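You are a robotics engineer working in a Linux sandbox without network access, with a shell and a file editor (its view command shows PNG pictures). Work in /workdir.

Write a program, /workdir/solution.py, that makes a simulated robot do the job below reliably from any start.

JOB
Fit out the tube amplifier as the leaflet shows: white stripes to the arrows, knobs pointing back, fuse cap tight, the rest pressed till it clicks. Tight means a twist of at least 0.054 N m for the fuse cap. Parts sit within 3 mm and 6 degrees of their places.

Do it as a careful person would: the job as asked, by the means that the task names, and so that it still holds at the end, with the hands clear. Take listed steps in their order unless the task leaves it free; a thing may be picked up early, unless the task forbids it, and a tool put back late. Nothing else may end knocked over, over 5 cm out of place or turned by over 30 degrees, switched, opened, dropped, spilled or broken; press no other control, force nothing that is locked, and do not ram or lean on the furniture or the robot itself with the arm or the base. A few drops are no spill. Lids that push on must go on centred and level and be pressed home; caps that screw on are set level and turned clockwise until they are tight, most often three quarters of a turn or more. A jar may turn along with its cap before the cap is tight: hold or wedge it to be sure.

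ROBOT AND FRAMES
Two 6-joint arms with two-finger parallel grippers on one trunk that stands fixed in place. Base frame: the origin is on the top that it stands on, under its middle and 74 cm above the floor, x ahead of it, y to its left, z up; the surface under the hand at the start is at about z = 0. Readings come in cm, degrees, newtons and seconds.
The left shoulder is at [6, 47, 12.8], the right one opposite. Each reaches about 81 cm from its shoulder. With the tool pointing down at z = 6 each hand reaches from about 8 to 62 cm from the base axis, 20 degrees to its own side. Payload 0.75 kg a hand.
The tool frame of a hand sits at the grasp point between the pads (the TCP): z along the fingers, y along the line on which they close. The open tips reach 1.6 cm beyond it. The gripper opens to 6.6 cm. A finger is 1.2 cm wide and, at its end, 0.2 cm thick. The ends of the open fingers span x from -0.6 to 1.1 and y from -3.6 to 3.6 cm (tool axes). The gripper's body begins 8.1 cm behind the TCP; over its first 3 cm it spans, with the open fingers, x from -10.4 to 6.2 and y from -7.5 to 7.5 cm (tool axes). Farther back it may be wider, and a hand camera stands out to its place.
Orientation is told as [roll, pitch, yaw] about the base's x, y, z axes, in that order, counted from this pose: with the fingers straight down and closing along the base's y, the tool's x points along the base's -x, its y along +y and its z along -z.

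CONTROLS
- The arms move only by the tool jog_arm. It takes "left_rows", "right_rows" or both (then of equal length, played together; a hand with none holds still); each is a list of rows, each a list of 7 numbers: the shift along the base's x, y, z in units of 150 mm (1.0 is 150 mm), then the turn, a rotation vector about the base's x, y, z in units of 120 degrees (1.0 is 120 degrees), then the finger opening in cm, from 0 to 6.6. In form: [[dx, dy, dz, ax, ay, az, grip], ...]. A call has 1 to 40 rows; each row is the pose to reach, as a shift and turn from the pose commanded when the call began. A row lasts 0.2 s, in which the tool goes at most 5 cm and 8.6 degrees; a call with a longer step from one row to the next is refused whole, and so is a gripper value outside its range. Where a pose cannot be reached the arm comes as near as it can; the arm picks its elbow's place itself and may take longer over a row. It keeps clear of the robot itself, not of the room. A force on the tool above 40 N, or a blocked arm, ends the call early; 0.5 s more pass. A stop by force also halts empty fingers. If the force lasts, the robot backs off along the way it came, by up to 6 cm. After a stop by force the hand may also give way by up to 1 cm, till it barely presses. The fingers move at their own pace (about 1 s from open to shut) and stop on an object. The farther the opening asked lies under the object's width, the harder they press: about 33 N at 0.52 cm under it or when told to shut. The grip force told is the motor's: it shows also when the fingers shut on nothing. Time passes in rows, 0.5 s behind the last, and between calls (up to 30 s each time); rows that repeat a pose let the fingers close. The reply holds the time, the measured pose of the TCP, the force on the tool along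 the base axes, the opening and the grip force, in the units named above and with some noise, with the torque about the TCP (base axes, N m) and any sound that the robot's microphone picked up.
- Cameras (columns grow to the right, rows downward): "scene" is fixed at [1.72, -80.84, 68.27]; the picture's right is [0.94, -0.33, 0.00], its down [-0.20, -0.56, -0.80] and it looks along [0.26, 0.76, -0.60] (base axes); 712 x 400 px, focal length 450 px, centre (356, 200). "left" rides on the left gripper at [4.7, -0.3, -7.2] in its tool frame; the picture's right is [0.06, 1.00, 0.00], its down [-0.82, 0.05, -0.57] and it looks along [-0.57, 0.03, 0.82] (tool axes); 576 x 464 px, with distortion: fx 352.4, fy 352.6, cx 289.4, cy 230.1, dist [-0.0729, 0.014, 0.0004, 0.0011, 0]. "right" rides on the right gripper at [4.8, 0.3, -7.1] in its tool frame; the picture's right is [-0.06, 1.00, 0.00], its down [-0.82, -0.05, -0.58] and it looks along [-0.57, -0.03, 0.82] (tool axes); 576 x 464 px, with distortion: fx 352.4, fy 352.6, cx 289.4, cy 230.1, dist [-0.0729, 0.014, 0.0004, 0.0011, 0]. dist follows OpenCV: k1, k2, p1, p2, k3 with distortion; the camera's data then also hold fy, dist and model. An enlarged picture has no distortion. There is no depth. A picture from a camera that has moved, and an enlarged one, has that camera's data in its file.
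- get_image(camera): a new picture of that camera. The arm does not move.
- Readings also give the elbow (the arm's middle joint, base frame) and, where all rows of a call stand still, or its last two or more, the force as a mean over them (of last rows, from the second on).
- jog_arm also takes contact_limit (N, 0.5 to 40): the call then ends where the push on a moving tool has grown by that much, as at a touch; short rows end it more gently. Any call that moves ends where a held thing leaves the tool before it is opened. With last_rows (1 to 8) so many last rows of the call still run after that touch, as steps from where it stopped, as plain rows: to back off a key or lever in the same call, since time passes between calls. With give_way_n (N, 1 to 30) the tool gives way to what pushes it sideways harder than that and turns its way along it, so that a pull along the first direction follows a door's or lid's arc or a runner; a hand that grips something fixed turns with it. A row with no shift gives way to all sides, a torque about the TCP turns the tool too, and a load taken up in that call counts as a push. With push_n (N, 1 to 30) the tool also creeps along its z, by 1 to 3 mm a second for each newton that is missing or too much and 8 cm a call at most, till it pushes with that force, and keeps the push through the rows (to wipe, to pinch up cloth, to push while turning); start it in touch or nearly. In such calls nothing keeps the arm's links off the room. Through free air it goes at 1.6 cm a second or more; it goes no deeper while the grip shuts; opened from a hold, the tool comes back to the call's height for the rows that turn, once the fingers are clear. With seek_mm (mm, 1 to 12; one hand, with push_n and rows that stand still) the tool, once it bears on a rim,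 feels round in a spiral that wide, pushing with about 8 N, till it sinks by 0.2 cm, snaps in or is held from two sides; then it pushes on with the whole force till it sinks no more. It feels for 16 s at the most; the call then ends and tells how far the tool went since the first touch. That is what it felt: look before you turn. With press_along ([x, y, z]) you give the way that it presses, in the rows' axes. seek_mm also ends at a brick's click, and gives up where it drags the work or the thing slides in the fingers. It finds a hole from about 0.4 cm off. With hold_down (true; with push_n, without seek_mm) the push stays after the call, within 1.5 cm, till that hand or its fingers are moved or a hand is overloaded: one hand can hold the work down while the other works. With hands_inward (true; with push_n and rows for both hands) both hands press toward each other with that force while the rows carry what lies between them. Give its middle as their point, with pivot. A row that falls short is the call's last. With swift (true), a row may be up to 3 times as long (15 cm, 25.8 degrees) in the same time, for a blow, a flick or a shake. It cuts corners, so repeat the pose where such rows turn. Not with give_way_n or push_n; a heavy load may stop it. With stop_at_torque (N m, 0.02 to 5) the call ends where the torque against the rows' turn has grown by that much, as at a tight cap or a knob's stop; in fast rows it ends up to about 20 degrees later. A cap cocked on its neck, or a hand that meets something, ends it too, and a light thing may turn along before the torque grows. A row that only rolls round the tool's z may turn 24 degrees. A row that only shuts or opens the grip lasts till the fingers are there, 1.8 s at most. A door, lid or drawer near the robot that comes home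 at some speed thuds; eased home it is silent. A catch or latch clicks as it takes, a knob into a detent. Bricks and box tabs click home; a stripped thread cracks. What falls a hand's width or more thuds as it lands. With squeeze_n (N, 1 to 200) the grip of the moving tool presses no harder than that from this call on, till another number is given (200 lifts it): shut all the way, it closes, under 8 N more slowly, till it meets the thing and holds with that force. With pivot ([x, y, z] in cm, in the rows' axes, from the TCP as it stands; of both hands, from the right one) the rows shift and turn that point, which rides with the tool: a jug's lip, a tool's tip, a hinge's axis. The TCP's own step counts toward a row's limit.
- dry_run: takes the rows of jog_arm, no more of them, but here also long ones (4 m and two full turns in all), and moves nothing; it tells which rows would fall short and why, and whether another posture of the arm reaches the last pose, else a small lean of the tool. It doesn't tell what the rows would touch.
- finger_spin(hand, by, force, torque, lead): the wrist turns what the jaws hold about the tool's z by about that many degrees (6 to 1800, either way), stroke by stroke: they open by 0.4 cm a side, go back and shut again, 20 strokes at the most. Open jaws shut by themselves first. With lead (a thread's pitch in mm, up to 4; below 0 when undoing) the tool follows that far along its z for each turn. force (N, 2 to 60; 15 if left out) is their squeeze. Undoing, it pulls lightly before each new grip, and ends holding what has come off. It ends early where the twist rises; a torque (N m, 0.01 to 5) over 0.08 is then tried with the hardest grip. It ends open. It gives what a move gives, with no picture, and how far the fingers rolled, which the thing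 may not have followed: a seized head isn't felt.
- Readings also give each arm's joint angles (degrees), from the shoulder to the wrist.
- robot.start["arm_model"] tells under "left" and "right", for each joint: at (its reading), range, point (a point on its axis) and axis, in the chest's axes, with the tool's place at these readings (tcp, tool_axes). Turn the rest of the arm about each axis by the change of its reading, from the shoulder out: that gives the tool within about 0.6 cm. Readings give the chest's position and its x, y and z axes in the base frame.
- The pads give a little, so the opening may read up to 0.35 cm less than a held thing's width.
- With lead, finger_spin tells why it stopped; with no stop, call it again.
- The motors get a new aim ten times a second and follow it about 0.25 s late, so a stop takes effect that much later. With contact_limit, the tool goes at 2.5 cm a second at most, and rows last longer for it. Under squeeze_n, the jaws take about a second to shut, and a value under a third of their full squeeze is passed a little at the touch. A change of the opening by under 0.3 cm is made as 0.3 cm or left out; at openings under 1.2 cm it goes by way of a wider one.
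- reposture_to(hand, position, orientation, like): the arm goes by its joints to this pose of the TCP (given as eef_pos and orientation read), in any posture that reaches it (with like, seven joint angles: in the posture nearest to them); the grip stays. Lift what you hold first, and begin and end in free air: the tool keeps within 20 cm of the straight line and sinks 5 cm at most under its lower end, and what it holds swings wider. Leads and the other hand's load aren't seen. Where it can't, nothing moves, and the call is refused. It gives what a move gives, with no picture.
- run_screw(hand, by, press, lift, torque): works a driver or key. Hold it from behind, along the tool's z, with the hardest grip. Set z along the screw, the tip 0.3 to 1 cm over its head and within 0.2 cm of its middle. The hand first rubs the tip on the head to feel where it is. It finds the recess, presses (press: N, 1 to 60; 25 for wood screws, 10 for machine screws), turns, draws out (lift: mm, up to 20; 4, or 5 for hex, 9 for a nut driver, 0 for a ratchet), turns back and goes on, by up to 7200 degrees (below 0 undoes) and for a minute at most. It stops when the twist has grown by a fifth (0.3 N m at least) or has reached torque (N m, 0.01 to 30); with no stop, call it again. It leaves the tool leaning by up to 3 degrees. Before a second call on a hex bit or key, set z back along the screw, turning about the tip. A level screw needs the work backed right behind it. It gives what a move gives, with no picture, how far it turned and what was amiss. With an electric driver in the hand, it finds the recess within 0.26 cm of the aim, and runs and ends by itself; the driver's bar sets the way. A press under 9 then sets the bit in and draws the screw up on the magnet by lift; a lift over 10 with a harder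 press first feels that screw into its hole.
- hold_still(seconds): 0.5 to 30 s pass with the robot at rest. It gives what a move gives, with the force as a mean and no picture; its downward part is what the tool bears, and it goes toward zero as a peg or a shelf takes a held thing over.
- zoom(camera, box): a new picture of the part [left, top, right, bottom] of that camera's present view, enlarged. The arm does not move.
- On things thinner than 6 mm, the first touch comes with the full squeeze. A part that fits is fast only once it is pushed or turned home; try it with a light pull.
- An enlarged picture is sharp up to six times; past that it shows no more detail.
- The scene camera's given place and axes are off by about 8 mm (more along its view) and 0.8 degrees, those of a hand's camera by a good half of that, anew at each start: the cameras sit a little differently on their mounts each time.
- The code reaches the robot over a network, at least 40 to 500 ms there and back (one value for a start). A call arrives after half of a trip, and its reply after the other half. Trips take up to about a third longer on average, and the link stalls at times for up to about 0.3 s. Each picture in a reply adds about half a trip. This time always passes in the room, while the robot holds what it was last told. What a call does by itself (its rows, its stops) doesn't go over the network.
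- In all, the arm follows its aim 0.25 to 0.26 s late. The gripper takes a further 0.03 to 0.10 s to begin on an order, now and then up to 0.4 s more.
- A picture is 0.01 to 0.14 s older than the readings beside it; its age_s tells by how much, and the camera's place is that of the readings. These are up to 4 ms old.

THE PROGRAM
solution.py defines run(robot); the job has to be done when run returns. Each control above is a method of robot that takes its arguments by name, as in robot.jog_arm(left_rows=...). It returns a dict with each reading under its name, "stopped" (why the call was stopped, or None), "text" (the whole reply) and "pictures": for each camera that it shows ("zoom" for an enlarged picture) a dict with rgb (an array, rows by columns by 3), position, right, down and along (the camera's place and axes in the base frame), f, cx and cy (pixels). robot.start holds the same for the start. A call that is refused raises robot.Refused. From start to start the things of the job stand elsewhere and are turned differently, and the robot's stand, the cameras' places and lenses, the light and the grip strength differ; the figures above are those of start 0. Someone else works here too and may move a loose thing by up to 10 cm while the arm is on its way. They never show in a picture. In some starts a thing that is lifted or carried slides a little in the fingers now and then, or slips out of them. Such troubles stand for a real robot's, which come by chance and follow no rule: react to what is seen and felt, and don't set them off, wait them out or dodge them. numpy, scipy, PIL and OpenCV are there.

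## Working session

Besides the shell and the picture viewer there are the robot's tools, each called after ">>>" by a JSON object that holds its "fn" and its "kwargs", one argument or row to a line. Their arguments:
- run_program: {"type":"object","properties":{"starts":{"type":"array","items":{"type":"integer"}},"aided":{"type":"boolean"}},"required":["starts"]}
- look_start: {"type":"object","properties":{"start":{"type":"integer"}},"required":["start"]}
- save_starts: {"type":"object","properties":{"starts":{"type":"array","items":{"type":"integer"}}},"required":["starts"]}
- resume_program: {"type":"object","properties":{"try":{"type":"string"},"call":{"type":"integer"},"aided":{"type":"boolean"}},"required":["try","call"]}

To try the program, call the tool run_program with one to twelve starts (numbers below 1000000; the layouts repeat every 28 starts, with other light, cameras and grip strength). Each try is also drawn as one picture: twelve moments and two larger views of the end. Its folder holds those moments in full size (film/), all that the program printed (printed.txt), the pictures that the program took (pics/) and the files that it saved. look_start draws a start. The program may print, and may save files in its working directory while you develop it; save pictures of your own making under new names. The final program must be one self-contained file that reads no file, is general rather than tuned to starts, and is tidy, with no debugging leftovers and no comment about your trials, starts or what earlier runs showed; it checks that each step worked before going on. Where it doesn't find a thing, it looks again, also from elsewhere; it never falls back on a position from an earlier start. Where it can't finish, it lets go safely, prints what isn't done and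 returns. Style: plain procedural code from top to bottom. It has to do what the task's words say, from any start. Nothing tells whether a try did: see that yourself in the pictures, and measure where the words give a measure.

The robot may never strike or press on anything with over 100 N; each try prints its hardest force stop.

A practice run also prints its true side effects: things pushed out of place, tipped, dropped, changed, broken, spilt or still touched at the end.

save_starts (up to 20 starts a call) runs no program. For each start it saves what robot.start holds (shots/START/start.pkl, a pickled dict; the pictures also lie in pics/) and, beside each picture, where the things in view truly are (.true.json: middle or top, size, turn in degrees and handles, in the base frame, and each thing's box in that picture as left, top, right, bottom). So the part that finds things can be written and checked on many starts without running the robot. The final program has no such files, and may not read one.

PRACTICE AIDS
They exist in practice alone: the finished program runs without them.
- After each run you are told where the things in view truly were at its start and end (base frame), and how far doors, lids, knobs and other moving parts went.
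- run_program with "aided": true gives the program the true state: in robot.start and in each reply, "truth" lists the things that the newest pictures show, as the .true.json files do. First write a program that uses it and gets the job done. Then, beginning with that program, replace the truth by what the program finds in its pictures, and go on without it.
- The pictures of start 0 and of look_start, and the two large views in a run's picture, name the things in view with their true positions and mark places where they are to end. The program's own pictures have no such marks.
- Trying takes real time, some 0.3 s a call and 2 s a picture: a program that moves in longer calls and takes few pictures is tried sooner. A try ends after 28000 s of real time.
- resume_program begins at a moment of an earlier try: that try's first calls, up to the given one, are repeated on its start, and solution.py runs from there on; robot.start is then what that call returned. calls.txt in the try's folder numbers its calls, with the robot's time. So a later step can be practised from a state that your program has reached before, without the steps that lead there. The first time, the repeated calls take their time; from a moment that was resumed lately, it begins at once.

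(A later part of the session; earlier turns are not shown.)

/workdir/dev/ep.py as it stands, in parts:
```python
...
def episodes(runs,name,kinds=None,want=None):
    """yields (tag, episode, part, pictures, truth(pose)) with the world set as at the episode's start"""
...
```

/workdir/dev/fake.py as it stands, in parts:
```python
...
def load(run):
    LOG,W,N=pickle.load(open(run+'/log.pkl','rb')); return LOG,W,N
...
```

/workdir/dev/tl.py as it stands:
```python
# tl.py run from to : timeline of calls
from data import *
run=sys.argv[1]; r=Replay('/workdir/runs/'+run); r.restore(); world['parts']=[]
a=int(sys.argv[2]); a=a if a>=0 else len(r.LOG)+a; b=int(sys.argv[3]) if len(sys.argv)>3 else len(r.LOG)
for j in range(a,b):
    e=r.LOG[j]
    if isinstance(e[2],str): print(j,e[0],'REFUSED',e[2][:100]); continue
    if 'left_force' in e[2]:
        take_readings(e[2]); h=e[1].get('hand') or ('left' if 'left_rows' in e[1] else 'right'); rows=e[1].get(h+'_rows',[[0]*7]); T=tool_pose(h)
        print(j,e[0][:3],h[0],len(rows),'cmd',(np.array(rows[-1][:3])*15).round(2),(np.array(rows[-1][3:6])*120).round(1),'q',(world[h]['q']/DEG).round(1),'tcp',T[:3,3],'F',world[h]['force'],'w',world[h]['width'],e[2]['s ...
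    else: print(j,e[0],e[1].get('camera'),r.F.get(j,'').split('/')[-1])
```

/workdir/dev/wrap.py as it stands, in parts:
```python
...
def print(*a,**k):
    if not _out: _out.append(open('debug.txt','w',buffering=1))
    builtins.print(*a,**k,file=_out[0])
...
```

```bash
cd /workdir; cat src/05_chassis.py src/07_finding.py; ls runs | tail -12; ls runs/041_start93 runs/041_start93/film | head -40; cat dev/wrap.py
```

```text
# ---------------------------------------------------------------- the chassis
# Its frame lies on the table under its middle, x along it and y towards the back, where the transformers are.

DECK = 5.2
SOCKET_TOP = DECK + 1.35
OCTAL_SOCKETS = [(10, 7), (12.8, 0), (-0.4, 0), (6, 0)]
PREAMP_SOCKETS = [(-12.8, 0), (-6.8, 0)]
SHAFTS = [(-11.5, -6.4), (-4, -6.4)]
FUSE_HOLDER, PILOT_POST = (11.2, -6.6), (4, -6.6)
LABELS = [('PREAMP', -12.85, -2.1, 0.73), ('PREAMP', -6.825, -2.1, 0.73), ('POWER', -0.42, -2.79, 0.83),
          ('POWER', 5.97, -2.79, 0.83), ('RECTIFIER', 12.75, -2.79, 0.75), ('FILTER', 9.98, 4.225, 0.825),
          ('VOLUME', -11.54, -8.99, 0.833), ('TONE', -4.025, -8.99, 0.833), ('PILOT', 3.985, -8.99, 0.833),
          ('FUSE', 11.19, -8.99, 0.833)]
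LETTER_WIDTH = dict(A=72, C=72, E=66, F=61, I=27, L=61, M=83, N=72, O=77, P=66, R=72, S=66, T=61, U=72, V=66, W=94)
PLAN_SCALE = 20  # pixels per cm in the drawing of the deck


def lettering(word):
    """A word in bold capitals, 100 pixels to the em."""
    letters = []
    for letter in word:
        image = cv2.putText(np.zeros((130, 130), np.uint8), letter, (15, 100), cv2.FONT_HERSHEY_SIMPLEX, 3, 255, 15)
        x, y, w, h = cv2.boundingRect(image)
        side = 1 if letter in 'ATVW' else 7 if letter == 'I' else 5
        letters.append(np.pad(cv2.resize(image[y:y + h, x:x + w], (LETTER_WIDTH[letter] - 2 * side, 69)),
                              ((0, 0), (side, side))))
    return cv2.GaussianBlur(np.hstack(letters), (0, 0), 3)


def draw_deck():
    """The light marks on the deck from above; columns run along x and rows against y."""
    size = (32 * PLAN_SCALE + 1, 20 * PLAN_SCALE + 1)
    plan = np.zeros(size[::-1], np.uint8)

    def pixel(points):
        return np.array(points) * [PLAN_SCALE, -PLAN_SCALE] + [16 * PLAN_SCALE, 10 * PLAN_SCALE]

    def fill(points, shade=255):
        cv2.fillConvexPoly(plan, (pixel(points) * 16).round().astype(np.int32), shade, cv2.LINE_AA, 4)

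    def disc(centre, radius, shade):
        angles = np.arange(0, 360, 10) * DEG
        fill(np.add(centre, (radius - 0.03) * np.c_[np.cos(angles), np.sin(angles)]), shade)

    for word, x, y, em in LABELS:
        text, scale = lettering(word), em * PLAN_SCALE / 100
        place = np.c_[scale * np.eye(2), pixel((x, y)) - scale * (np.array(text.shape[::-1]) - 1) / 2]
        np.maximum(plan, cv2.warpAffine(text, place, size), out=plan)
    for (x, y), angle in itertools.product(SHAFTS, range(-120, 121, 30)):
        half, near, far = (0.04, 1.87, 2.2) if angle else (0.09, 1.84, 2.59)
        tick = [(-half, near, 0), (half, near, 0), (half, far, 0), (-half, far, 0)]
        fill(apply(shift(x - 0.015, y, 0) @ turn(Z, angle * DEG), tick)[:, :2])
    for x, y in OCTAL_SOCKETS:
        fill([(x - 0.33, y - 2.36), (x + 0.33, y - 2.36), (x, y - 1.79)])
        disc((x, y), 1.64, 230)
        disc((x, y), 0.48, 0)
        for angle in (22.5 + 45 * np.arange(8)) * DEG:
            disc((x + 0.8725 * np.cos(angle), y + 0.8725 * np.sin(angle)), 0.137, 0)
    for centre in PREAMP_SOCKETS:
        disc(centre, 1.23, 130)
        disc(centre, 0.7, 0)
    return cv2.GaussianBlur(plan.astype(np.float32), (0, 0), 0.9)


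def deck_marks(plan):
    """Pieces of the drawing that can be found again in pictures: their places and their patterns."""
    spots = [(x, y, DECK, 0.4 * em * len(word) if len(word) < 9 else 2.2, 0.4) for word, x, y, em in LABELS]
    spots += [(x, y, SOCKET_TOP, 1.15, 1.15) for x, y in OCTAL_SOCKETS]
    for x, y in SHAFTS:
        spots += [(x, y + 2.1, DECK, 1.35, 0.65), (x - 1.95, y, DECK, 0.45, 1.35), (x + 1.95, y, DECK, 0.45, 1.35)]
    marks = []
    for x, y, z, half_x, half_y in spots:
        size = (2 * int(half_x * PLAN_SCALE) + 1, 2 * int(half_y * PLAN_SCALE) + 1)
        marks.append((np.array([x, y, z]), cv2.getRectSubPix(plan, size, ((16 + x) * PLAN_SCALE, (10 - y) * PLAN_SCALE))))
    return marks


def from_above(picture, image, plane, half_size, scale, pose=None):
    """The image as seen square on to a plane, and which of its pixels are in the picture."""
    columns, rows = np.meshgrid(np.arange(-half_size[0], half_size[0] + 1), np.arange(half_size[1], -half_size[1] - 1, -1))
    pixels = project(picture, apply(plane, np.stack([columns, rows, 0 * rows], -1) / scale), pose)
    return sample(image, pixels), inside(picture, pixels)


def peak(scores):
    """Highest score and its position (column, row), to a fraction of a pixel; None on the border."""
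    row, column = np.unravel_index(scores.argmax(), scores.shape)
    if not (0 < row < scores.shape[0] - 1 and 0 < column < scores.shape[1] - 1):
        return scores.max(), None
    sides = np.array([scores[row, column - 1:column + 2], scores[row - 1:row + 2, column]])
    bend = np.minimum(sides[:, 0] - 2 * sides[:, 1] + sides[:, 2], -1e-9)
    return scores.max(), np.array([column, row]) + 0.5 * (sides[:, 0] - sides[:, 2]) / bend


def match_marks(picture, camera, search):
    """Marks of the deck and the pixels at which they are seen, for a camera pose in the chassis frame."""
    grey = picture['rgb'].astype(np.float32).mean(2)
    reach = int(search * PLAN_SCALE)
    places, pixels = [], []
    for place, pattern in world['marks']:
        half = np.array(pattern.shape[::-1]) // 2 + reach
        if not inside(picture, project(picture, place, camera), -search * picture['f'] / 25):
            continue
        patch, seen = from_above(picture, grey, shift(*place), half, PLAN_SCALE, camera)
        scores = cv2.matchTemplate(patch, pattern, cv2.TM_CCOEFF_NORMED)
        scores[cv2.matchTemplate(1 - seen.astype(np.float32), np.ones_like(pattern), cv2.TM_CCORR) > 0.5] = 0
        score, at = peak(scores)
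        if score > 0.62 and at is not None:
            places.append(place)
            pixels.append(project(picture, place + np.r_[(at - reach) * [1, -1], 0] / PLAN_SCALE, camera))
    return np.reshape(places, (-1, 3)), np.reshape(pixels, (-1, 2))


def fit_camera(picture, camera, places, pixels, doubt, noise):
    """The camera pose that explains the marks' pixels best, within a doubt (angle, distance) of the given one."""
    scale = np.repeat(doubt, 3)
    step = solve(lambda s: (project(picture, places, camera @ nudge(s * scale)) - pixels).ravel() / noise, 6)[0]
    return camera @ nudge(step * scale)


def read_marks(picture, camera, searches=(2.5, 0.8, 0.3)):
    """Close in on the deck's marks from a rough camera pose: gives the pose, the marks and their pixels."""
    for search in searches:
        places, pixels = match_marks(picture, camera, search)
        if len(places) < 4:
            return None
        misses = pixels - project(picture, places, camera)
        agree = length(misses[:, None] - misses) < 0.04 * picture['f']
        agree = agree[agree.sum(1).argmax()]
        noise = (0.4 + search) * picture['f'] / 350
        camera = fit_camera(picture, camera, places[agree], pixels[agree], (3 * DEG, 2), noise)
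    good = length(pixels - project(picture, places, camera)) < 1.2 * picture['f'] / 350
    return (camera, places[good], pixels[good]) if good.sum() >= 4 else None


def socket_discs(picture):
    """Places at which the picture shows something like the light disc of an octal socket."""
    scale, half, pose = 8, np.array([240, 240]), picture['pose']
    middle = pose[:3, 3] + pose[:3, Z] * (SOCKET_TOP - pose[Z, 3]) / min(pose[Z, Z], -0.3)
    plane = shift(middle[X], middle[Y], SOCKET_TOP)
    view, seen = from_above(picture, picture['rgb'].astype(np.float32).mean(2), plane, half, scale)
    light = np.log(cv2.GaussianBlur(view, (0, 0), 1) + 10)
    angles = np.arange(0, 360, 30) * DEG
    rims = [[np.roll(light, (radius * scale * way).round().astype(int), (0, 1)) for radius in (1.25, 2.1)]
            for way in np.c_[np.cos(angles), np.sin(angles)]]
    scores = cv2.GaussianBlur(np.sort([inner - outer for inner, outer in rims], 0)[1] * seen, (0, 0), 1.5)
    rows, columns = np.nonzero((scores > 0.12) & (scores == cv2.dilate(scores, np.ones((21, 21)))))
    best = np.argsort(-scores[rows, columns])[:6]
    return middle[:2] + (np.c_[columns, rows][best] - half) * [1, -1] / scale


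def guess_chassis(picture):
    """Chassis poses that put two or more sockets on discs in the picture, the likeliest first."""
    discs, sockets = socket_discs(picture), np.array(OCTAL_SOCKETS)
    guesses = []
    for (a, b), (c, d) in itertools.product(itertools.combinations(sockets, 2), itertools.permutations(discs, 2)):
        if abs(length(d - c) / length(b - a) - 1) < 0.12:
            pose = shift(*(c + d) / 2, 0) @ turn(Z, heading(d - c) - heading(b - a)) @ shift(*-(a + b) / 2, 0)
            misses = length(apply(pose, np.c_[sockets, np.zeros(4)])[:, None, :2] - discs).min(1)
            guesses.append((np.minimum(misses, 1.5).sum(), pose))
    return [pose for _, pose in sorted(guesses, key=lambda guess: guess[0])]


def find_chassis(pictures):
    """The chassis' pose from whichever of the pictures shows most of its marks, or None."""
    best, most = None, 7
    for picture in pictures:
        for guess in guess_chassis(picture)[:4]:
            found = read_marks(picture, inverse(guess) @ picture['pose'])
            if found is not None and len(found[1]) > most:
                best, most = level(picture['pose'] @ inverse(found[0]) @ shift(0, 0, DECK)), len(found[1])
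    return best


def level(pose):
    """The nearest pose that stands flat on the table."""
    return shift(pose[X, 3], pose[Y, 3], 0) @ turn(Z, heading(pose[:3, X]))


def calibrate(sightings):
    """Fit joint offsets, camera mounts, arm bases and the chassis' place to the marks seen; gives the misfit."""
    doubts = [np.array([1, 1, 1, 3, 3, 3]) * DEG, np.array([0.6 * DEG] * 3 + [0.35, 0.35, 0.8]),
              np.array([0.15 * DEG] * 3 + [0.1] * 3)]
    common_doubt, chassis_doubt = np.array([0.5 * DEG] * 2 + [0.5]), np.array([3 * DEG, 3, 3])
    chassis = world['chassis']

    def adopt(values):
        roll, pitch, height = values[36:39] * common_doubt
        for hand, own in zip(HANDS, values[:36].reshape(2, 3, 6) * doubts):
            arm, shoulder = world[hand], shift(*SHOULDER[hand])
            arm['offset'], arm['mount'] = own[0], arm['told_mount'] @ nudge(own[1])
            arm['base'] = nudge([roll, pitch, 0, 0, 0, height]) @ shoulder @ nudge(own[2]) @ inverse(shoulder)
        yaw, x, y = values[39:] * chassis_doubt
        world['chassis'] = chassis @ shift(x, y, 0) @ turn(Z, yaw)

    def residuals(values):
        adopt(values)
        misses = []
        for hand in HANDS:
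            own = [sighting for sighting in sightings if sighting[0]['hand'] == hand]
            cameras = inverse(world['chassis']) @ camera_pose(hand, np.reshape([p['q'] for p, _, _ in own], (-1, 6)))
            misses += [(project(picture, places, camera) - pixels).ravel() * 350 / picture['f'] / 0.4
                       for (picture, places, pixels), camera in zip(own, cameras)]
        return np.concatenate(misses)

    values = solve(residuals, 42, rounds=3, outlier=1e3)[0]
    values = solve(residuals, 42, rounds=4, start=values)[0]
    return 0.4 * np.percentile(np.abs(residuals(values)), 90)


def chassis_solids(chassis):
    solids = [box(chassis @ shift(0, 0, DECK / 2), (16, 10, DECK / 2)),
              box(chassis @ shift(-11.1, 7, 5.3), (3.7, 2.7, 5.3)), box(chassis @ shift(-0.7, 6.9, 6), (4.8, 2.9, 6))]
    posts = [(spot, 1.65, SOCKET_TOP) for spot in OCTAL_SOCKETS] + [(spot, 1.25, DECK + 0.8) for spot in PREAMP_SOCKETS]
    posts += [(spot, 0.35, DECK + 1.55) for spot in SHAFTS] + [(FUSE_HOLDER, 0.7, DECK + 2.05), (PILOT_POST, 0.6, DECK + 1)]
    return solids + [cylinder(chassis @ shift(x, y, 0), radius, DECK, top) for (x, y), radius, top in posts]


# ---------------------------------------------------------------- finding things by their colours
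# A colour is told as log(red / green), log(green / blue) and log(brightness), each less that of the wood.

MATERIALS = {
    'ground': ((0, -0.015, -0.1), (0.045, 0.045, 0.3)),
    'block': ((0, -0.15, -0.43), (0.05, 0.05, 0.22)),
    'paper': ((-0.18, -0.22, -0.1), (0.07, 0.08, 0.5)),
    'blue': ((-0.42, -0.62, -0.28), (0.1, 0.12, 0.3)),
    'black': ((-0.12, -0.2, -0.7), (0.065, 0.075, 0.2)),
    'brown': ((0.19, -0.1, -0.32), (0.07, 0.07, 0.25)),
    'glass': ((-0.16, -0.22, -0.2), (0.055, 0.065, 0.2)),
    'silver': ((-0.2, -0.31, 0.28), (0.08, 0.11, 0.25)),
    'maroon': ((0.04, -0.2, -0.58), (0.06, 0.06, 0.25)),
    'red': ((0.75, -0.2, -0.45), (0.2, 0.1, 0.3)),
}
LAYER = {material: layer for layer, material in enumerate(MATERIALS)}


def colours(picture, blur=0.8):
    red, green, blue = cv2.split(np.log(cv2.GaussianBlur(picture['rgb'].astype(np.float32), (0, 0), blur) + 4))
    brightness = (red + green + blue) / 3
    return cv2.merge([red - green, green - blue - 0.13 * brightness, brightness])


def learn_wood(hand, pictures):
    """Note the table's colour as this hand's camera shows it."""
    spots = np.c_[(*grid(np.arange(12, 45, 1.5), np.arange(-45, 45, 1.5), [0]),)]
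    seen = []
    for picture in pictures:
        if picture['hand'] == hand:
            pixels = project(picture, spots)
            seen.append(sample(colours(picture), pixels[inside(picture, pixels)]))
    seen = np.vstack(seen)
    world[hand]['wood'] = np.median(seen[seen[:, 1] > np.percentile(seen[:, 1], 75)], 0)


def against_wood(picture):
    """The picture's colours less that of the wood in it."""
    image, wood = colours(picture), world[picture['hand']]['wood']
    some = image[::4, ::4].reshape(-1, 3)
    for reach in (0.15, 0.08):
        alike = length(some[:, :2] - wood[:2]) < reach
        wood = np.median(some[alike], 0) if alike.mean() > 0.02 else np.r_[wood[:2], np.median(some[:, 2])]
    return image - wood.astype(np.float32)


def solid_mask(picture, solid, grow=0.2):
    """Pixels covered by a box or a cylinder."""
    if solid['round']:
        angle, z = grid(np.arange(0, 360, 30) * DEG, np.linspace(-1, 1, 5))
        corners = np.c_[np.cos(angle), np.sin(angle), z]
    else:
        corners = np.c_[(*grid(*[np.linspace(-1, 1, 5)] * 3),)]
    return outline_mask(picture, np.c_[apply(solid['pose'], corners * solid['half']), np.full(len(corners), grow)])


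def weigh_colours(picture, hidden_by):
    """For each pixel and material, from -100 to 100, how much it looks like it; 0 where the view is blocked."""
    image = against_wood(picture)
    likeness = [np.exp(-0.5 * np.square((image - np.float32(mean)) / np.float32(spread)).sum(-1))
                for mean, spread in MATERIALS.values()]
    if world['block'] is not None:
        on_block = solid_mask(picture, block_solid(world['block']))
        likeness[0] = np.where(on_block, np.maximum(likeness[0], likeness[LAYER['block']]), likeness[0])
    rivals = [0.01] + [2 * likeness[0] + 0.02] * (len(likeness) - 1)
    evidence = np.stack([200 * own / (own + rival) - 100 for own, rival in zip(likeness, rivals)], -1).astype(np.int8)
    hidden = robot_mask(picture).copy()
    for solid in hidden_by:
        hidden |= solid_mask(picture, solid)
    hidden[[0, -1]] = hidden[:, [0, -1]] = True
    evidence[hidden] = 0
    return dict(picture, evidence=evidence, open=~hidden, solids=list(hidden_by))


def pattern(patches, halo):
    """Patches as arrays, with a halo of bare ground at the given distance round the outline."""
    places, normals, areas, materials = (np.array(column) for column in zip(*patches))
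    known = np.array([material is not None for material in materials])
    around = np.arange(len(places) if halo else 0)
    layers = np.array([LAYER[material] for material in materials[known]] + [LAYER['ground']] * len(around))
    return {'places': np.float32(np.vstack([places[known], (places + halo * normals)[around]])),
            'normals': np.float32(np.vstack([normals[known], normals[around]])),
            'areas': np.float32(np.r_[areas[known], areas[around]]),
            'layers': layers, 'halo': np.arange(len(layers)) >= known.sum()}


def agreement(model, poses, views):
    """For each pose, from -1 to 1, how well the views bear out a pattern; it tends to 0 where little is seen."""
    total, seen, best_seen = np.zeros((3, len(poses), 2))
    sides = np.float32(np.c_[model['layers'] > 0, model['layers'] == 0])
    for view in views:
        near = np.flatnonzero(inside(view, project(view, poses[:, :3, 3]), -model.get('reach', 30)))
        for some in np.array_split(near, len(near) // 1000 + 1):
            local = np.float32(inverse(view['pose']) @ poses[some])
            places = apply(local, model['places']).astype(np.float32)
            facing = -(unit(places) * (model['normals'] @ np.swapaxes(local[:, :3, :3], 1, 2))).sum(-1)
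            weight = model['areas'] * np.where(model['halo'], np.maximum(1 - 3 * np.abs(facing), 0), np.maximum(facing, 0))
            whole = weight @ sides + 1e-9
            pixels = np.clip(project(view, places, np.eye(4, dtype=np.float32)) + 0.5, 0, np.array(view['open'].shape[::-1]) - 1)
            columns, rows = np.moveaxis(pixels.astype(int), -1, 0)
            total[some] += (weight * view['evidence'][rows, columns, model['layers']]) @ sides / whole / 100
            share = (weight * view['open'][rows, columns]) @ sides / whole
            seen[some] += share
            best_seen[some] = np.maximum(best_seen[some], share)
    return np.sort(total / (seen + 0.15) * np.minimum(best_seen / model.get('least_seen', (0.9, 0.6)), 1), 1) @ [0.7, 0.3]


def best_pose(model, poses, views, middle=(0, 0, 0), step=0.5):
    """The best of the poses after sliding and turning it on its top for a better fit, and its agreement."""
    if len(poses) == 0:
        return None, -1
    poses = poses[np.argsort(-agreement(model, poses, views))[:6]]
    for spread in step * 0.65 ** np.arange(6):
        poses = poses[np.arange(120) % len(poses)]
        x, y, spin = RANDOM.normal(0, spread, (3, len(poses))) * (np.arange(len(poses)) >= 6)
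        centre = apply(poses, middle).T
        poses = shift(centre[X] + x, centre[Y] + y, 0) @ turn(Z, spin * 0.2 / step * 0.5) @ shift(-centre[X], -centre[Y], 0) @ poses
        scores = agreement(model, poses, views)
        poses = poses[np.argsort(-scores)[:6]]
    return poses[0], scores.max()


def placed(spots, headings):
    """Poses at each of the spots, turned to each of the headings."""
    return (shift(*spots.T)[:, None] @ turn(Z, headings)).reshape(-1, 4, 4)


def block_solid(pose):
    return box(pose @ shift(0, 0, BLOCK_TOP / 2), (*BLOCK_HALF, BLOCK_TOP / 2))


def find_block(views):
    up = (0, 0, 1)
    patches = [((x, y, BLOCK_TOP), up, 1, 'block') if abs(x) < BLOCK_HALF[X] and abs(y) < BLOCK_HALF[Y] else ((x, y, 0), up, 1, 'ground')
               for x, y in zip(*grid(np.r_[-10.4, np.linspace(-9.1, 9.1, 9), 10.4], np.r_[-8.1, np.linspace(-6.8, 6.8, 7), 8.1]))]
    model = dict(pattern(patches, 0), reach=100)
    spots = np.c_[(*grid(np.arange(8, 58, 2), np.arange(-50, 51, 2), [0]),)]
    spots = spots[standing_out(spots + (0, 0, BLOCK_TOP), views, ['block']) > 0]
    return best_pose(model, placed(spots, np.arange(0, 180, 12) * DEG), views, step=1.0)


def find_leaflet(views):
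    """The pose of the leaflet's lower edge, and its agreement."""
    up, sheet = (0, 0, 1), turn(Y, LEAFLET_LEAN)
    patches = [(apply(sheet, (0, y, z)), -sheet[:3, X], 1, 'paper') for y, z in zip(*grid(np.linspace(-20, 20, 15), (0.6, 2, 5)))]
    patches += [((x, y, 0), up, 1, 'ground') for x, y in zip(*grid((-0.7, -2), np.linspace(-20, 20, 15)))]
    patches += [((x, y, 0), up, 1, 'ground') for x, y in zip(*grid((0, 0.5), (-26, -24, -22, 22, 24, 26)))]
    spots = np.c_[(*grid(np.arange(34, 68), np.arange(-27, 28, 3), [0]),)]
    return best_pose(dict(pattern(patches, 0), reach=200, least_seen=0.3), placed(spots, np.arange(-15, 16, 3) * DEG), views, step=1.0)


def standing_out(spots, views, materials):
    """For each spot, from -1 to 1, how much the views show one of the materials there."""
    total, seen = np.zeros(len(spots)), np.zeros(len(spots))
    for view in views:
        columns, rows = np.clip(project(view, spots) + 0.5, 0, np.array(view['open'].shape[::-1]) - 1).astype(int).T
        total += view['evidence'][rows, columns][:, [LAYER[material] for material in materials]].max(1) / 100
        seen += view['open'][rows, columns]
    return total / (seen + 0.25)


def find_resting(kind, views, spots):
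    """For each way in which a part can rest over one of the spots, its likeliest pose and that pose's agreement."""
    model, found = pattern(surface_of(kind), 0.55), []
    materials = {corner[2] for corner in OUTLINES[kind]} - {None}
    spots = spots[gap_at(spots + (0, 0, 0.5), views[0]['solids']) > 0.3]
    on_block = distance_to(block_solid(world['block']), spots + (0, 0, 1)) < 0
    tops = spots + np.outer(on_block, (0, 0, BLOCK_TOP))
    ways = [(rest, tops[~on_block] if rest[Z, Z] > 0.99 else tops) for rest in rest_poses(kind)]
    for rest, tops in ways + [(np.eye(4), tops[on_block])]:  # a part that stands on the block has its pins in a hole
        tops = tops[standing_out(tops + apply(rest, middle_of(kind)), views, materials) > 0.05]
        lying = abs(rest[Z, Z]) < 0.99
        found.append(best_pose(model, placed(tops, np.arange(0, 360, 15 if lying else 360) * DEG) @ rest, views, middle_of(kind)))
    return [(pose, fit) for pose, fit in found if pose is not None]


def usual(kind, pose):
    """Whether a part rests as such parts mostly do: the short ones upright, the long ones lying."""
    return (pose[..., Z, Z] > 0.99) == (kind in SHORT_PARTS)


040_start75
040_start78
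040_start81
041_start109
041_start85
041_start89
041_start91
041_start92
041_start93
041_start94
041_start97
041_start99
runs/041_start93:
calls.txt
cp_hover0.pkl
cp_hover1.pkl
cp_hover2.pkl
cp_hover3.pkl
cp_hover4.pkl
cp_hover5.pkl
cp_hover6.pkl
cp_hover7.pkl
cp_hover8.pkl
cp_job0.pkl
cp_job1.pkl
cp_job2.pkl
cp_job3.pkl
cp_job4.pkl
cp_job5.pkl
cp_job6.pkl
cp_job7.pkl
cp_job8.pkl
cp_job9.pkl
debug.txt
episodes.pkl
film
film.png
log.pkl
pics
printed.txt
solution.py

runs/041_start93/film:
00_0s.png
01_63s.png
02_119s.png
03_197s.png
04_359s.png
05_557s.png
06_900s.png
07_1115s.png
08_1372s.png


# ======== development harness ========
import pickle, time, traceback, os
np.set_printoptions(precision=2, suppress=True, linewidth=200)
LOG=[]; NOTES={}
def _strip(r): return {k:({c:{a:b for a,b in p.items() if a!='rgb'} for c,p in v.items()} if k=='pictures' else v) for k,v in r.items()}
class Proxy:
    def __init__(s,robot):
        s._r=robot; s.start=robot.start; s.Refused=robot.Refused; LOG.append(('start',{},_strip(robot.start))); s.truth={}
        s._note(robot.start)
    def _note(s,r): s.last=r
    def __getattr__(s,name):
        def call(**kw):
            try: r=getattr(s._r,name)(**kw)
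            except s.Refused as e:
                print('REFUSED',name,str(e)[:300]); LOG.append((name,kw,str(e))); raise
            LOG.append((name,kw,_strip(r))); s._note(r)
            if name not in('get_image','zoom','dry_run'):
                extra=[l for l in r['text'].split('\n') if l.strip() and not l.startswith(('left_','right_','chest','time_s','right joints','left joints','stops so far','stopped in'))]
                if extra or r['stopped']: print(f'  [{len(LOG)-1} {name}]',r['stopped'],' | '.join(extra)[:400])
            return r
        return call
def _clean(x):
    if isinstance(x,dict): return {k:_clean(v) for k,v in x.items() if k not in('robot','plan','marks') and not (isinstance(v,np.ndarray) and v.size>20000)}
    if isinstance(x,(list,tuple)): return [_clean(v) for v in x]
    return x
_main=globals().get('experiment') or run
import builtins, resource, copy
_out=[]; EPISODES=[]; _open=[]
def print(*a,**k):
    if not _out: _out.append(open('debug.txt','w',buffering=1))
    builtins.print(*a,**k,file=_out[0])
def _hook(name):
    f=globals()[name]
    def g(*a,**k):
        e=dict(name=name,call=len(LOG)-1,pictures=[],state=_clean(({k:v for k,v in world.items() if k not in('passes','grasps','marks')},a)),error=None)
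        e['index']=[i for i,p in enumerate(world['parts']) if any(p is x for x in a)]; EPISODES.append(e); _open.append(e)
        if name=='survey': e['state']=(e['state'][0],None); e['pictures']=[_bare(p) for p in a[0]]
        try: return f(*a,**k)
        except Setback as x: e['error']=str(x); raise
        finally: _open.pop(); e['after']=_clean(world['parts']); e['end']=len(LOG)-1
    globals()[name]=g
def _bare(p): return copy.deepcopy({k:v for k,v in p.items() if k not in('rgb','robot')})
for _n in('measure_resting','measure_held','measure_standing','close_on','survey'): _hook(_n)
_take=take_picture
def take_picture(*a):
    p=_take(*a); p['call']=len(LOG)-1
    if _open: _open[-1]['pictures'].append(_bare(p))
    return p
def run(robot):
    t=time.process_time()
    try: _main(Proxy(robot))
    except Exception: print(traceback.format_exc()[-1500:]); builtins.print(traceback.format_exc()[-500:])
    finally:
        pickle.dump((LOG,_clean(world),_clean(NOTES)),open('log.pkl','wb')); pickle.dump(EPISODES,open('episodes.pkl','wb'))
        print('calls',len(LOG),'cpu %.0f'%(time.process_time()-t)); L=open('debug.txt').read().split('\n')
        builtins.print(' | '.join(l[:70] for l in L if l[:1].isalpha() and not l.startswith(('checkpoint','left [','right [','calib')))[-500:],'rss',resource.getrusage(0).ru_maxrss//1000)
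BASE=[0]
def checkpoint(name):
    W=_clean({k:v for k,v in world.items() if k not in('passes','grasps')}); n=len(LOG)-1+BASE[0]
    pickle.dump((n,W),open(f'cp_{name}.pkl','wb')); print(f'checkpoint {name} call {n}')
def restore(robot,path):
    n,W=pickle.load(open('/workdir/runs/'+path,'rb')); BASE[0]=n
    world.clear(); world.update(W); world.update(robot=robot,marks=deck_marks(draw_deck()),passes={},grasps={})
    for h in HANDS: world[h]['lens']['rgb']=np.zeros((464,576,3),np.uint8)
    for h in HANDS: world[h].setdefault('strain',np.zeros(6)); world[h].setdefault('told_shift',np.zeros(3))
    world.setdefault('clicks',0); world.setdefault('tried',[])
    for p in world['parts']:
        if p['holder']: p.setdefault('width',world[p['holder']]['width'])
    take_readings(robot.start)
TRUE={'capacitor':'filter','rectifier':'brown','power':'black','preamp':'small','shield':'tube shield','cap':'fuse cap','jewel':'pilot','knob':'pointer','fuse':'glass fuse'}
def truth_of(part):
    """true middle (calibrated frame) minus believed, tilt, yaw - from the last reply with truth"""
    ch=None; hit=None
    for e in LOG[::-1]:
        if not isinstance(e[2],dict): continue
        for t in e[2].get('truth') or []:
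            if 'chassis' in t['name'] and ch is None: ch=t
        if hit is None:
            c=[t for t in e[2].get('truth') or [] if t['name'].startswith(TRUE[part['kind']])]
            if c: hit=c
        if ch and hit: break
    if not(ch and hit): return None
    W=world['chassis']@shift(-.1,.3,0)@inverse(shift(*ch['centre'][:2],0)@turn(Z,ch['yaw']*DEG)); mid=apply(pose_of(part),middle_of(part['kind']))
    t=min(hit,key=lambda t:length(apply(W,t['centre'])-mid))
    return f"{(apply(W,t['centre'])-mid).round(2)} t{t['tilt']} y{t['yaw']:.0f}"
def state(part,seat,tag=''):
    h=part['holder']; p=inverse(seat)@pose_of(part); r=LOG[-1][2]
    print(f'{tag} pos {p[:3,3]} rot {(rotation_vector(p)/DEG).round(1)} F {world[h]["force"]@seat[:3,:3]} w {world[h]["width"]}')
def dif(a,b): return (difference(a,b)/[DEG,DEG,DEG,1,1,1]).round(2)
def describe(G):
    p=apply(G,(0,0,1.)); return f'h{p[2]:.1f}/t{np.arccos(-G[2,2])/DEG:.0f}/a{(heading(G[:3,1])/DEG-90)%360:.0f}'+('/end' if abs(G[2,1])>.7 else '')
```

```bash
cd /workdir; grep -n "" runs/041_start93/debug.txt | tail -40 | cut -c1-220; cd dev; python3 tl.py 041_start93 805 822 | cut -c1-200
```

```text
150:   2.39:-0 2.19:1 1.89:2(0.12) 1.34:0(0.14) 
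151:     dab [-0. -0.] [0.09 0.11 1.34]
152:   1.34:0 0.73:2 0.54:2 0.14:2 
153:  stands 0.73 [ 1.4  -0.46 30.    0.09  0.07  0.04] [ 0.02  0.07 -0.04] t0 y120
154:checkpoint job9 call 812
155:== cap 0
156:  [819 jog_arm] stopped in row 13 (right hand): the force on the tool passed its limit at 43 N (the readings are from after the stop); the commanded pose is now the measured one 
157:cap: the right arm was stopped: stopped in row 13 (right hand): the force on the tool passed its limit at 43 N (the readings are from after the stop); the commanded pose is now the measured one
158:== cap 1
159:  rest fit 0.77 [0.1  0.01 0.06] t0 y-12
160:  pick right h2.0/t0/a165 1.2 0.7
161:  relook 0.78 [ 0.03 -0.05 -0.02]
162:  hover right 0.4 [ 83.   6. 101.   3.  71. 131.]
163:cap: there is no free way for the left arm
164:== cap 2
165:  set down [34.5 -4.6  0. ] 1.0
166:cap: there is no free way for the left arm
167:== cap 3
168:  hover right 0.4 [ 83.   6. 101.   3.  71. 131.]
169:cap: there is no free way for the left arm
170:== cap 4
171:  set down [34.5 -9.5  0. ] 1.0
172:cap: there is no free way for the left arm
173:== letting go 0
174:  set down [35.2 -4.6  0. ] 1.0
175:letting go: there is no free way for the left arm
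176:== letting go 1
177:  set down [35.2 -1.8  0. ] 1.0
178:letting go: there is no free way for the left arm
179:== letting go 2
180:  set down [34.5 -0.4  0. ] 1.0
181:letting go: there is no free way for the left arm
182:== letting go 3
183:  set down [35.2 -6.7  0. ] 1.0
184:letting go: there is no free way for the left arm
185:== letting go 4
186:  set down [36.6 -1.8  0. ] 1.0
187:letting go: there is no free way for the left arm
188:Not done: cap, jewel, knob, knob
189:calls 898 cpu 124
805 jog l 28 cmd [ 8.35 51.74  9.07] [11.3 12.4 84.5] q [  0.4 -39.6 109.3   0.1 100.1   0.4] tcp [22.76 46.64 30.46] F [1.5 0.  1.5] w 1.72  
806 jog l 3 cmd [0. 0. 0.] [0. 0. 0.] q [  0.7 -39.7 109.4   0.1 100.1   0.2] tcp [22.71 46.69 30.43] F [1.3 0.4 1.8] w 6.55  
807 jog r 25 cmd [ -6.74  30.21 -20.41] [60.1 47.8 49.1] q [ 36.5  15.7 126.4  64.1  87.  -47.5] tcp [ 15.27 -18.05   9.99] F [0.5 0.8 1.3] w 6.55  
808 zoom right 874_zoom.png
809 jog r 20 cmd [  0.37 -17.39   3.65] [-64.9 -42.6  50.7] q [ 61.3   0.6 122.8  -9.5 106.9 -10.3] tcp [ 16.63 -35.19  14.17] F [-0.1 -0.7 -2.3] w 6.55  
810 jog r 10 cmd [-9.72  6.71 -3.71] [ 4.  18.  31.9] q [ 88.2   9.  118.7  -1.3 101.8 -24.1] tcp [  7.6  -28.61  10.47] F [-0.3 -3.   0.2] w 6.55  
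811 jog r 20 cmd [-5.9 13.7 -0.2] [ 35.4 -69.7  47.7] q [128.1  30.1 109.8 -58.5 103.3  20. ] tcp [  1.29 -14.13  10.31] F [ 2.2 -1.9  1.6] w 6.55  
812 zoom right 878_zoom.png
813 jog r 10 cmd [  4.39 -13.    -0.98] [  3.3   3.  -33.2] q [121.9  24.1 122.3 -32.  107.4  39.2] tcp [  5.57 -26.73   9.37] F [-2.   2.  -2.2] w 6.55  
814 jog r 12 cmd [9.59 9.61 6.34] [ 44.9  10.1 -18.2] q [ 96.8   7.7 109.3 -37.7  94.6  47.4] tcp [ 14.99 -18.1   15.12] F [-0.3 -0.5 -1.1] w 6.55  
815 jog r 9 cmd [ 5.09 -5.76  7.22] [  4.6   8.1 -24.8] q [ 79.1  -0.9 101.2 -28.6 106.9  44.8] tcp [ 19.98 -23.5   22.32] F [-0.9 -0.7 -1.7] w 6.55  
816 jog r 21 cmd [ 31.98 -15.39  -6.07] [ 37.2 -17.1 -97.4] q [13.5 23.5 70.8 -6.9 88.5 85. ] tcp [ 50.97 -38.99  15.91] F [-3.8 -1.3 -1. ] w 6.55  
817 jog r 19 cmd [ 12.67 -16.    -3.44] [ 45.1 -11.4 -78.3] q [-16.7  35.3  65.1  33.2  63.2 125. ] tcp [ 63.45 -54.2   11.7 ] F [-3.3  0.6 -0.6] w 6.55  
818 zoom right 884_zoom.png
819 jog r 15 cmd [-0.07 11.01 -4.1 ] [-57.8  11.2  28.4] q [  5.5  42.7  57.9 -23.8  73.7 134.6] tcp [ 62.4  -49.71   7.23] F [ 3.4 -0.3 -0.4] w 6.55 stopped in row 13 (right hand): the force on the t
820 jog l 8 cmd [0. 0. 0.] [0. 0. 0.] q [  0.7 -39.9 109.8   0.1 100.    0. ] tcp [22.64 46.71 30.3 ] F [0.5 0.4 1.2] w 6.55  
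821 jog r 8 cmd [0. 0. 0.] [0. 0. 0.] q [  5.5  42.6  58.2 -23.9  73.6 134.5] tcp [ 62.32 -49.71   7.15] F [ 3.2  0.6 -0.7] w 6.55  
```

View /workdir/runs/041_start93/film.png

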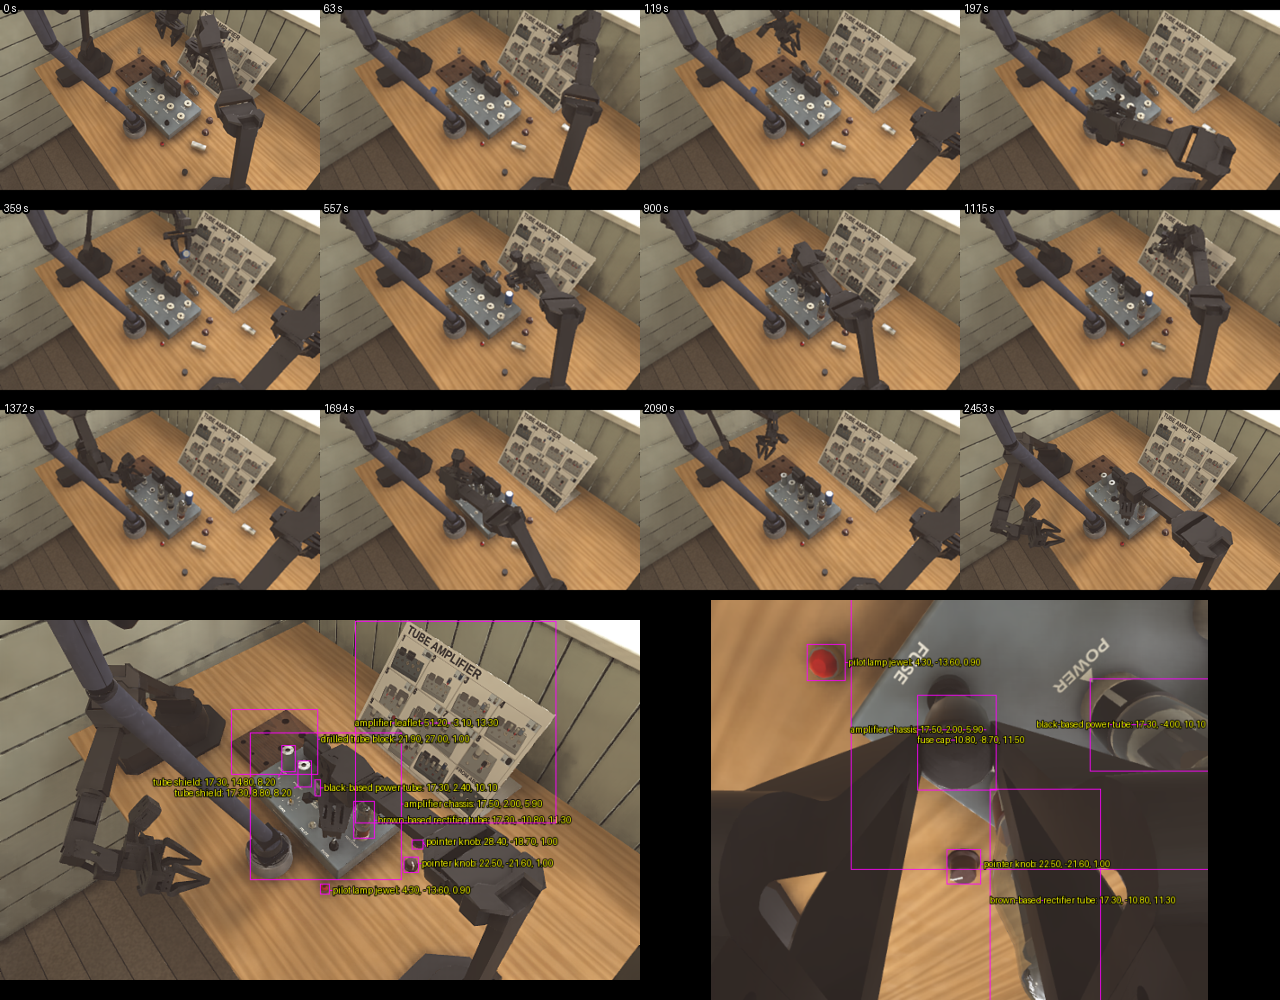

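```bash
cd /workdir/dev; cat ep.py; cat data.py | head -60; ls ../shots | tr '\n' ' '; cat > t65.py <<'E'
import pickle,numpy as np
np.set_printoptions(precision=2,suppress=True)
E=pickle.load(open('/workdir/runs/041_start93/episodes.pkl','rb'))
for e in E:
    if e['name']=='survey':
        print(e['call'],e['error'],[(p['kind'],p['pose'][:3,3].round(1).tolist()) for p in e['after'] if not p['job']])
E
python3 t65.py
```

```text
from data import *
import glob,copy
TRUE={'capacitor':'filter','rectifier':'brown','power':'black','preamp':'small','shield':'tube shield','cap':'fuse cap','jewel':'pilot','knob':'pointer','fuse':'glass fuse'}
def episodes(runs,name,kinds=None,want=None):
    """yields (tag, episode, part, pictures, truth(pose)) with the world set as at the episode's start"""
    for run in sorted(f for p in runs.split() for f in glob.glob('/workdir/runs/'+p)):
        if not glob.glob(run+'/episodes.pkl'): continue
        r=Replay(run); ch=[t for e in r.LOG if isinstance(e[2],dict) for t in e[2].get('truth') or [] if 'chassis' in t['name']]
        for e in pickle.load(open(run+'/episodes.pkl','rb')):
            if e['name']!=name: continue
            W=copy.deepcopy(e['state'][0]); part=W['parts'][e['index'][0]] if e['index'] else None
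            if kinds and part['kind'] not in kinds or want and not want(e): continue
            world.clear(); world.update(W); world.update(robot=r,marks=deck_marks(draw_deck()),passes={},grasps={})
            for h in HANDS: world[h]['lens']['rgb']=np.zeros((464,576,3),np.uint8)
            P=[dict(p,rgb=cv2.imread(r.F[p['call']])[:,:,::-1].copy()) for p in e['pictures']]
            def truth(kind,pose):
                if not ch: return None
                M=world['chassis']@shift(-.1,.3,0)@inverse(shift(*ch[0]['centre'][:2],0)@turn(Z,ch[0]['yaw']*DEG)); mid=apply(pose,middle_of(kind))
                c=[t for x in r.LOG[e['call']+1:e['end']+1] if isinstance(x[2],dict) for t in x[2].get('truth') or [] if t['name'].startswith(TRUE[kind])]
                if not c: return None
                t=min(c,key=lambda t:length(apply(M,t['centre'])-mid)); ax=(M@turn(Z,t['yaw']*DEG)@turn(Y,t['tilt']*DEG))[:3,2]
                return (apply(M,t['centre'])-mid).round(2),t['tilt'],round(angle_between(ax,pose[:3,2])/DEG)
            yield run.split('/')[-1].replace('_start','/')+':'+str(e['call']),e,part,P,truth
from fake import *
RUNS=['013_start0','013_start3']+['014_start%d'%n for n in (1,4,6,9,11,12,21,22,24)]
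KIND={'fil':'capacitor','bro':'rectifier','bla':'power','sma':'preamp','tub':'shield','fus':'cap','pil':'jewel','poi':'knob','gla':'fuse','dri':'block','amp':'amp'}
def opened(run):
    r=Replay('/workdir/runs/'+run); r.restore(); T=r.N['truth']
    ch=[t for t in T if 'chassis' in t['name']][0]
    W=world['chassis']@inverse(shift(*ch['centre'][:2],0)@turn(Z,ch['yaw']*DEG))
    for t in T: t['at']=apply(W,t['centre']); t['kind']='leaflet' if 'leaf' in t['name'] else KIND[t['name'][:3]]
    return r,T
def at_checkpoint(run,name):
    """Replay of a (possibly resumed) run, with the world of a checkpoint; gives replay, LOG index of the checkpoint"""
    r=Replay('/workdir/runs/'+run); n,W=pickle.load(open(f'/workdir/runs/{run}/cp_{name}.pkl','rb'))
    world.clear(); world.update(W); world.update(robot=r,marks=deck_marks(draw_deck()),passes={},grasps={})
    for h in HANDS: world[h]['lens']['rgb']=np.zeros((464,576,3),np.uint8)
    world.setdefault('clicks',0); world.setdefault('tried',[])
    for p in world['parts']: p.setdefault('width',0)
    total=len(open(f'/workdir/runs/{run}/calls.txt').read().strip().split('\n')); base=total-(len(r.LOG)-1)
    return r,n-base
0 1 10 11 12 13 14 15 16 17 18 19 2 20 21 22 23 24 25 26 27 28 29 3 30 31 32 33 34 35 36 37 38 39 4 5 6 7 8 9 83 None [('capacitor', [-1.3, 21.0, 1.7]), ('rectifier', [35.2, 3.9, 1.7]), ('power', [35.5, 22.5, 1.7]), ('power', [29.3, 8.7, 1.7]), ('shield', [15.5, -27.3, 1.4]), ('shield', [37.0, -36.5, 1.4]), ('preamp', [5.3, 10.7, 1.0]), ('preamp', [33.3, 40.8, 1.0]), ('jewel', [3.7, -13.7, 0.0]), ('knob', [21.9, -21.9, 0.0]), ('knob', [27.8, -19.0, 0.0]), ('cap', [64.1, -53.4, 1.1]), ('fuse', [13.9, 26.8, 0.4])]
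856 None [('knob', [21.9, -21.9, 0.0]), ('knob', [27.7, -19.0, 0.0]), ('cap', [2.1, -28.8, 0.0])]
```

```bash
cd /workdir/dev; ls ../shots/0 ../shots/0/pics; python3 - <<'E'
import json,glob,numpy as np
for s in range(28):
    T={}
    for f in glob.glob(f'/workdir/shots/{s}/**/*.true.json',recursive=True):
        d=json.load(open(f)); d=d if isinstance(d,list) else d.get('things',d)
        for t in d: T[(t['name'],tuple(t['centre']))]=t
    L=[t for t in T.values() if 'leaflet' in t['name']]
    P=np.array([t['centre'] for t in T.values() if 'leaflet' not in t['name'] and 'chassis' not in t['name'] and 'block' not in t['name']])
    print(s,L[0]['centre'] if L else None,L[0]['yaw'] if L else None,len(P),P.min(0)[:2],P.max(0)[:2])
E
```

```text
../shots/0:
pics
start.pkl

../shots/0/pics:
000_left.json
000_left.png
000_left.true.json
000_right.json
000_right.png
000_right.true.json
000_scene.json
000_scene.png
000_scene.true.json
0 [59.9, -2.6, 13.3] -89.0 12 [  3.2 -44.6] [44.5 42.3]
1 [54.7, -5.0, 13.3] -90.0 11 [  8.6 -45.6] [45.1 33. ]
2 [66.0, -12.0, 13.3] -86.0 11 [ 17.6 -41. ] [54.6 33.8]
3 [65.9, -16.6, 13.3] -95.0 13 [ 23.  -45.1] [55.4 31.5]
4 [60.4, 6.9, 13.3] -89.0 12 [  9.3 -33.1] [51.7 38.8]
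5 [59.9, -2.8, 13.3] -92.0 12 [ 10.8 -50.9] [45.5 33.1]
6 [61.5, -3.2, 13.3] -87.0 12 [  5.5 -33.6] [46.  40.8]
7 [66.5, -14.6, 13.3] -91.0 13 [  9.4 -36. ] [49.8 36.4]
8 [56.0, 4.9, 13.3] -87.0 12 [  0.  -27.7] [40.2 44.1]
9 [50.8, -3.1, 13.3] -94.0 12 [  1.6 -33.1] [37.4 39.3]
10 [66.3, -11.3, 13.3] -90.0 12 [ 14.4 -39.8] [56.6 35.3]
11 [58.0, -0.9, 13.3] -88.0 11 [ 11.3 -37.8] [49.1 41. ]
12 [65.3, -7.9, 13.3] -87.0 11 [ 12.1 -35.4] [53.3 37.3]
13 [50.8, -5.0, 13.3] -89.0 12 [ -2.6 -44.9] [39.7 33.9]
14 [55.7, -11.5, 13.3] -90.0 11 [ -1.8 -40.2] [39.6 32.1]
15 [61.0, -10.2, 13.3] -90.0 12 [  2.8 -40.1] [46.3 37.6]
16 [61.0, -13.4, 13.3] -92.0 12 [  0.6 -34.3] [52.4 39.6]
17 [64.7, -6.5, 13.3] -91.0 13 [ 14.6 -44.1] [55.8 33. ]
18 [62.5, 1.1, 13.3] -89.0 12 [ 11.6 -35.7] [44.8 42.9]
19 [65.7, 8.5, 13.3] -88.0 13 [ 12.3 -22.7] [51.4 52.3]
20 [56.7, -3.7, 13.3] -91.0 12 [  5.5 -36.5] [51.9 39.4]
21 [64.2, -20.2, 13.3] -84.0 11 [  7.2 -46.7] [45.  34.2]
22 [66.9, -7.0, 13.3] -91.0 13 [ 11.7 -48.6] [50.9 39.3]
23 [65.5, 3.4, 13.3] -96.0 13 [ 10.5 -34.7] [48.8 43.3]
24 [64.7, 5.8, 13.3] -91.0 12 [ 14.4 -40.8] [53.8 42.2]
25 [66.0, 8.9, 13.3] -86.0 12 [  7.1 -18.9] [48.7 54.8]
26 [65.2, -15.2, 13.3] -89.0 12 [  7.4 -43. ] [54.9 33.3]
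27 [55.4, 8.0, 13.3] -86.0 12 [  2.3 -43. ] [37.  35.7]
```

```bash
cd /workdir/dev; rm -f ../view/a.png; python3 - <<'E'
import json,glob,numpy as np,cv2
ims=[]
for s in (9,13,1,0,22,25):
    d=json.load(open(f'/workdir/shots/{s}/pics/000_scene.true.json')); d=d if isinstance(d,list) else d.get('things',d)
    L=[t for t in d if 'leaflet' in t['name']][0]
    c=json.load(open(f'/workdir/shots/{s}/pics/000_scene.json'))
    im=cv2.imread(f'/workdir/shots/{s}/pics/000_scene.png')
    R=np.array([c['right'],c['down'],c['along']]); p=np.array(c['position'])
    def pr(P):
        l=R@(np.array(P)-p); return (int(c['cx']+c['f']*l[0]/l[2]),int(c['cy']+c['f']*l[1]/l[2]))
    for dx,col in ((10,(0,0,255)),(15,(0,255,0)),(20,(255,0,0))):
        x=L['centre'][0]+dx; cv2.line(im,pr((x,-30,0)),pr((x,60,0)),col,1)
    for y,col in ((55,(0,0,255)),(60,(0,255,0)),(65,(255,0,0))):
        cv2.line(im,pr((-10,y,0)),pr((80,y,0)),col,1)
    for x,col in ((-5,(0,0,255)),(-10,(0,255,0))):
        cv2.line(im,pr((x,-30,0)),pr((x,60,0)),col,1)
    cv2.putText(im,f"{s} {L['centre']}",(5,20),0,0.6,(255,255,255),2)
    ims.append(im)
cv2.imwrite('/workdir/view/a.png',np.vstack([np.hstack(ims[i:i+2]) for i in (0,2,4)]))
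E
```

```text
(no output)
```

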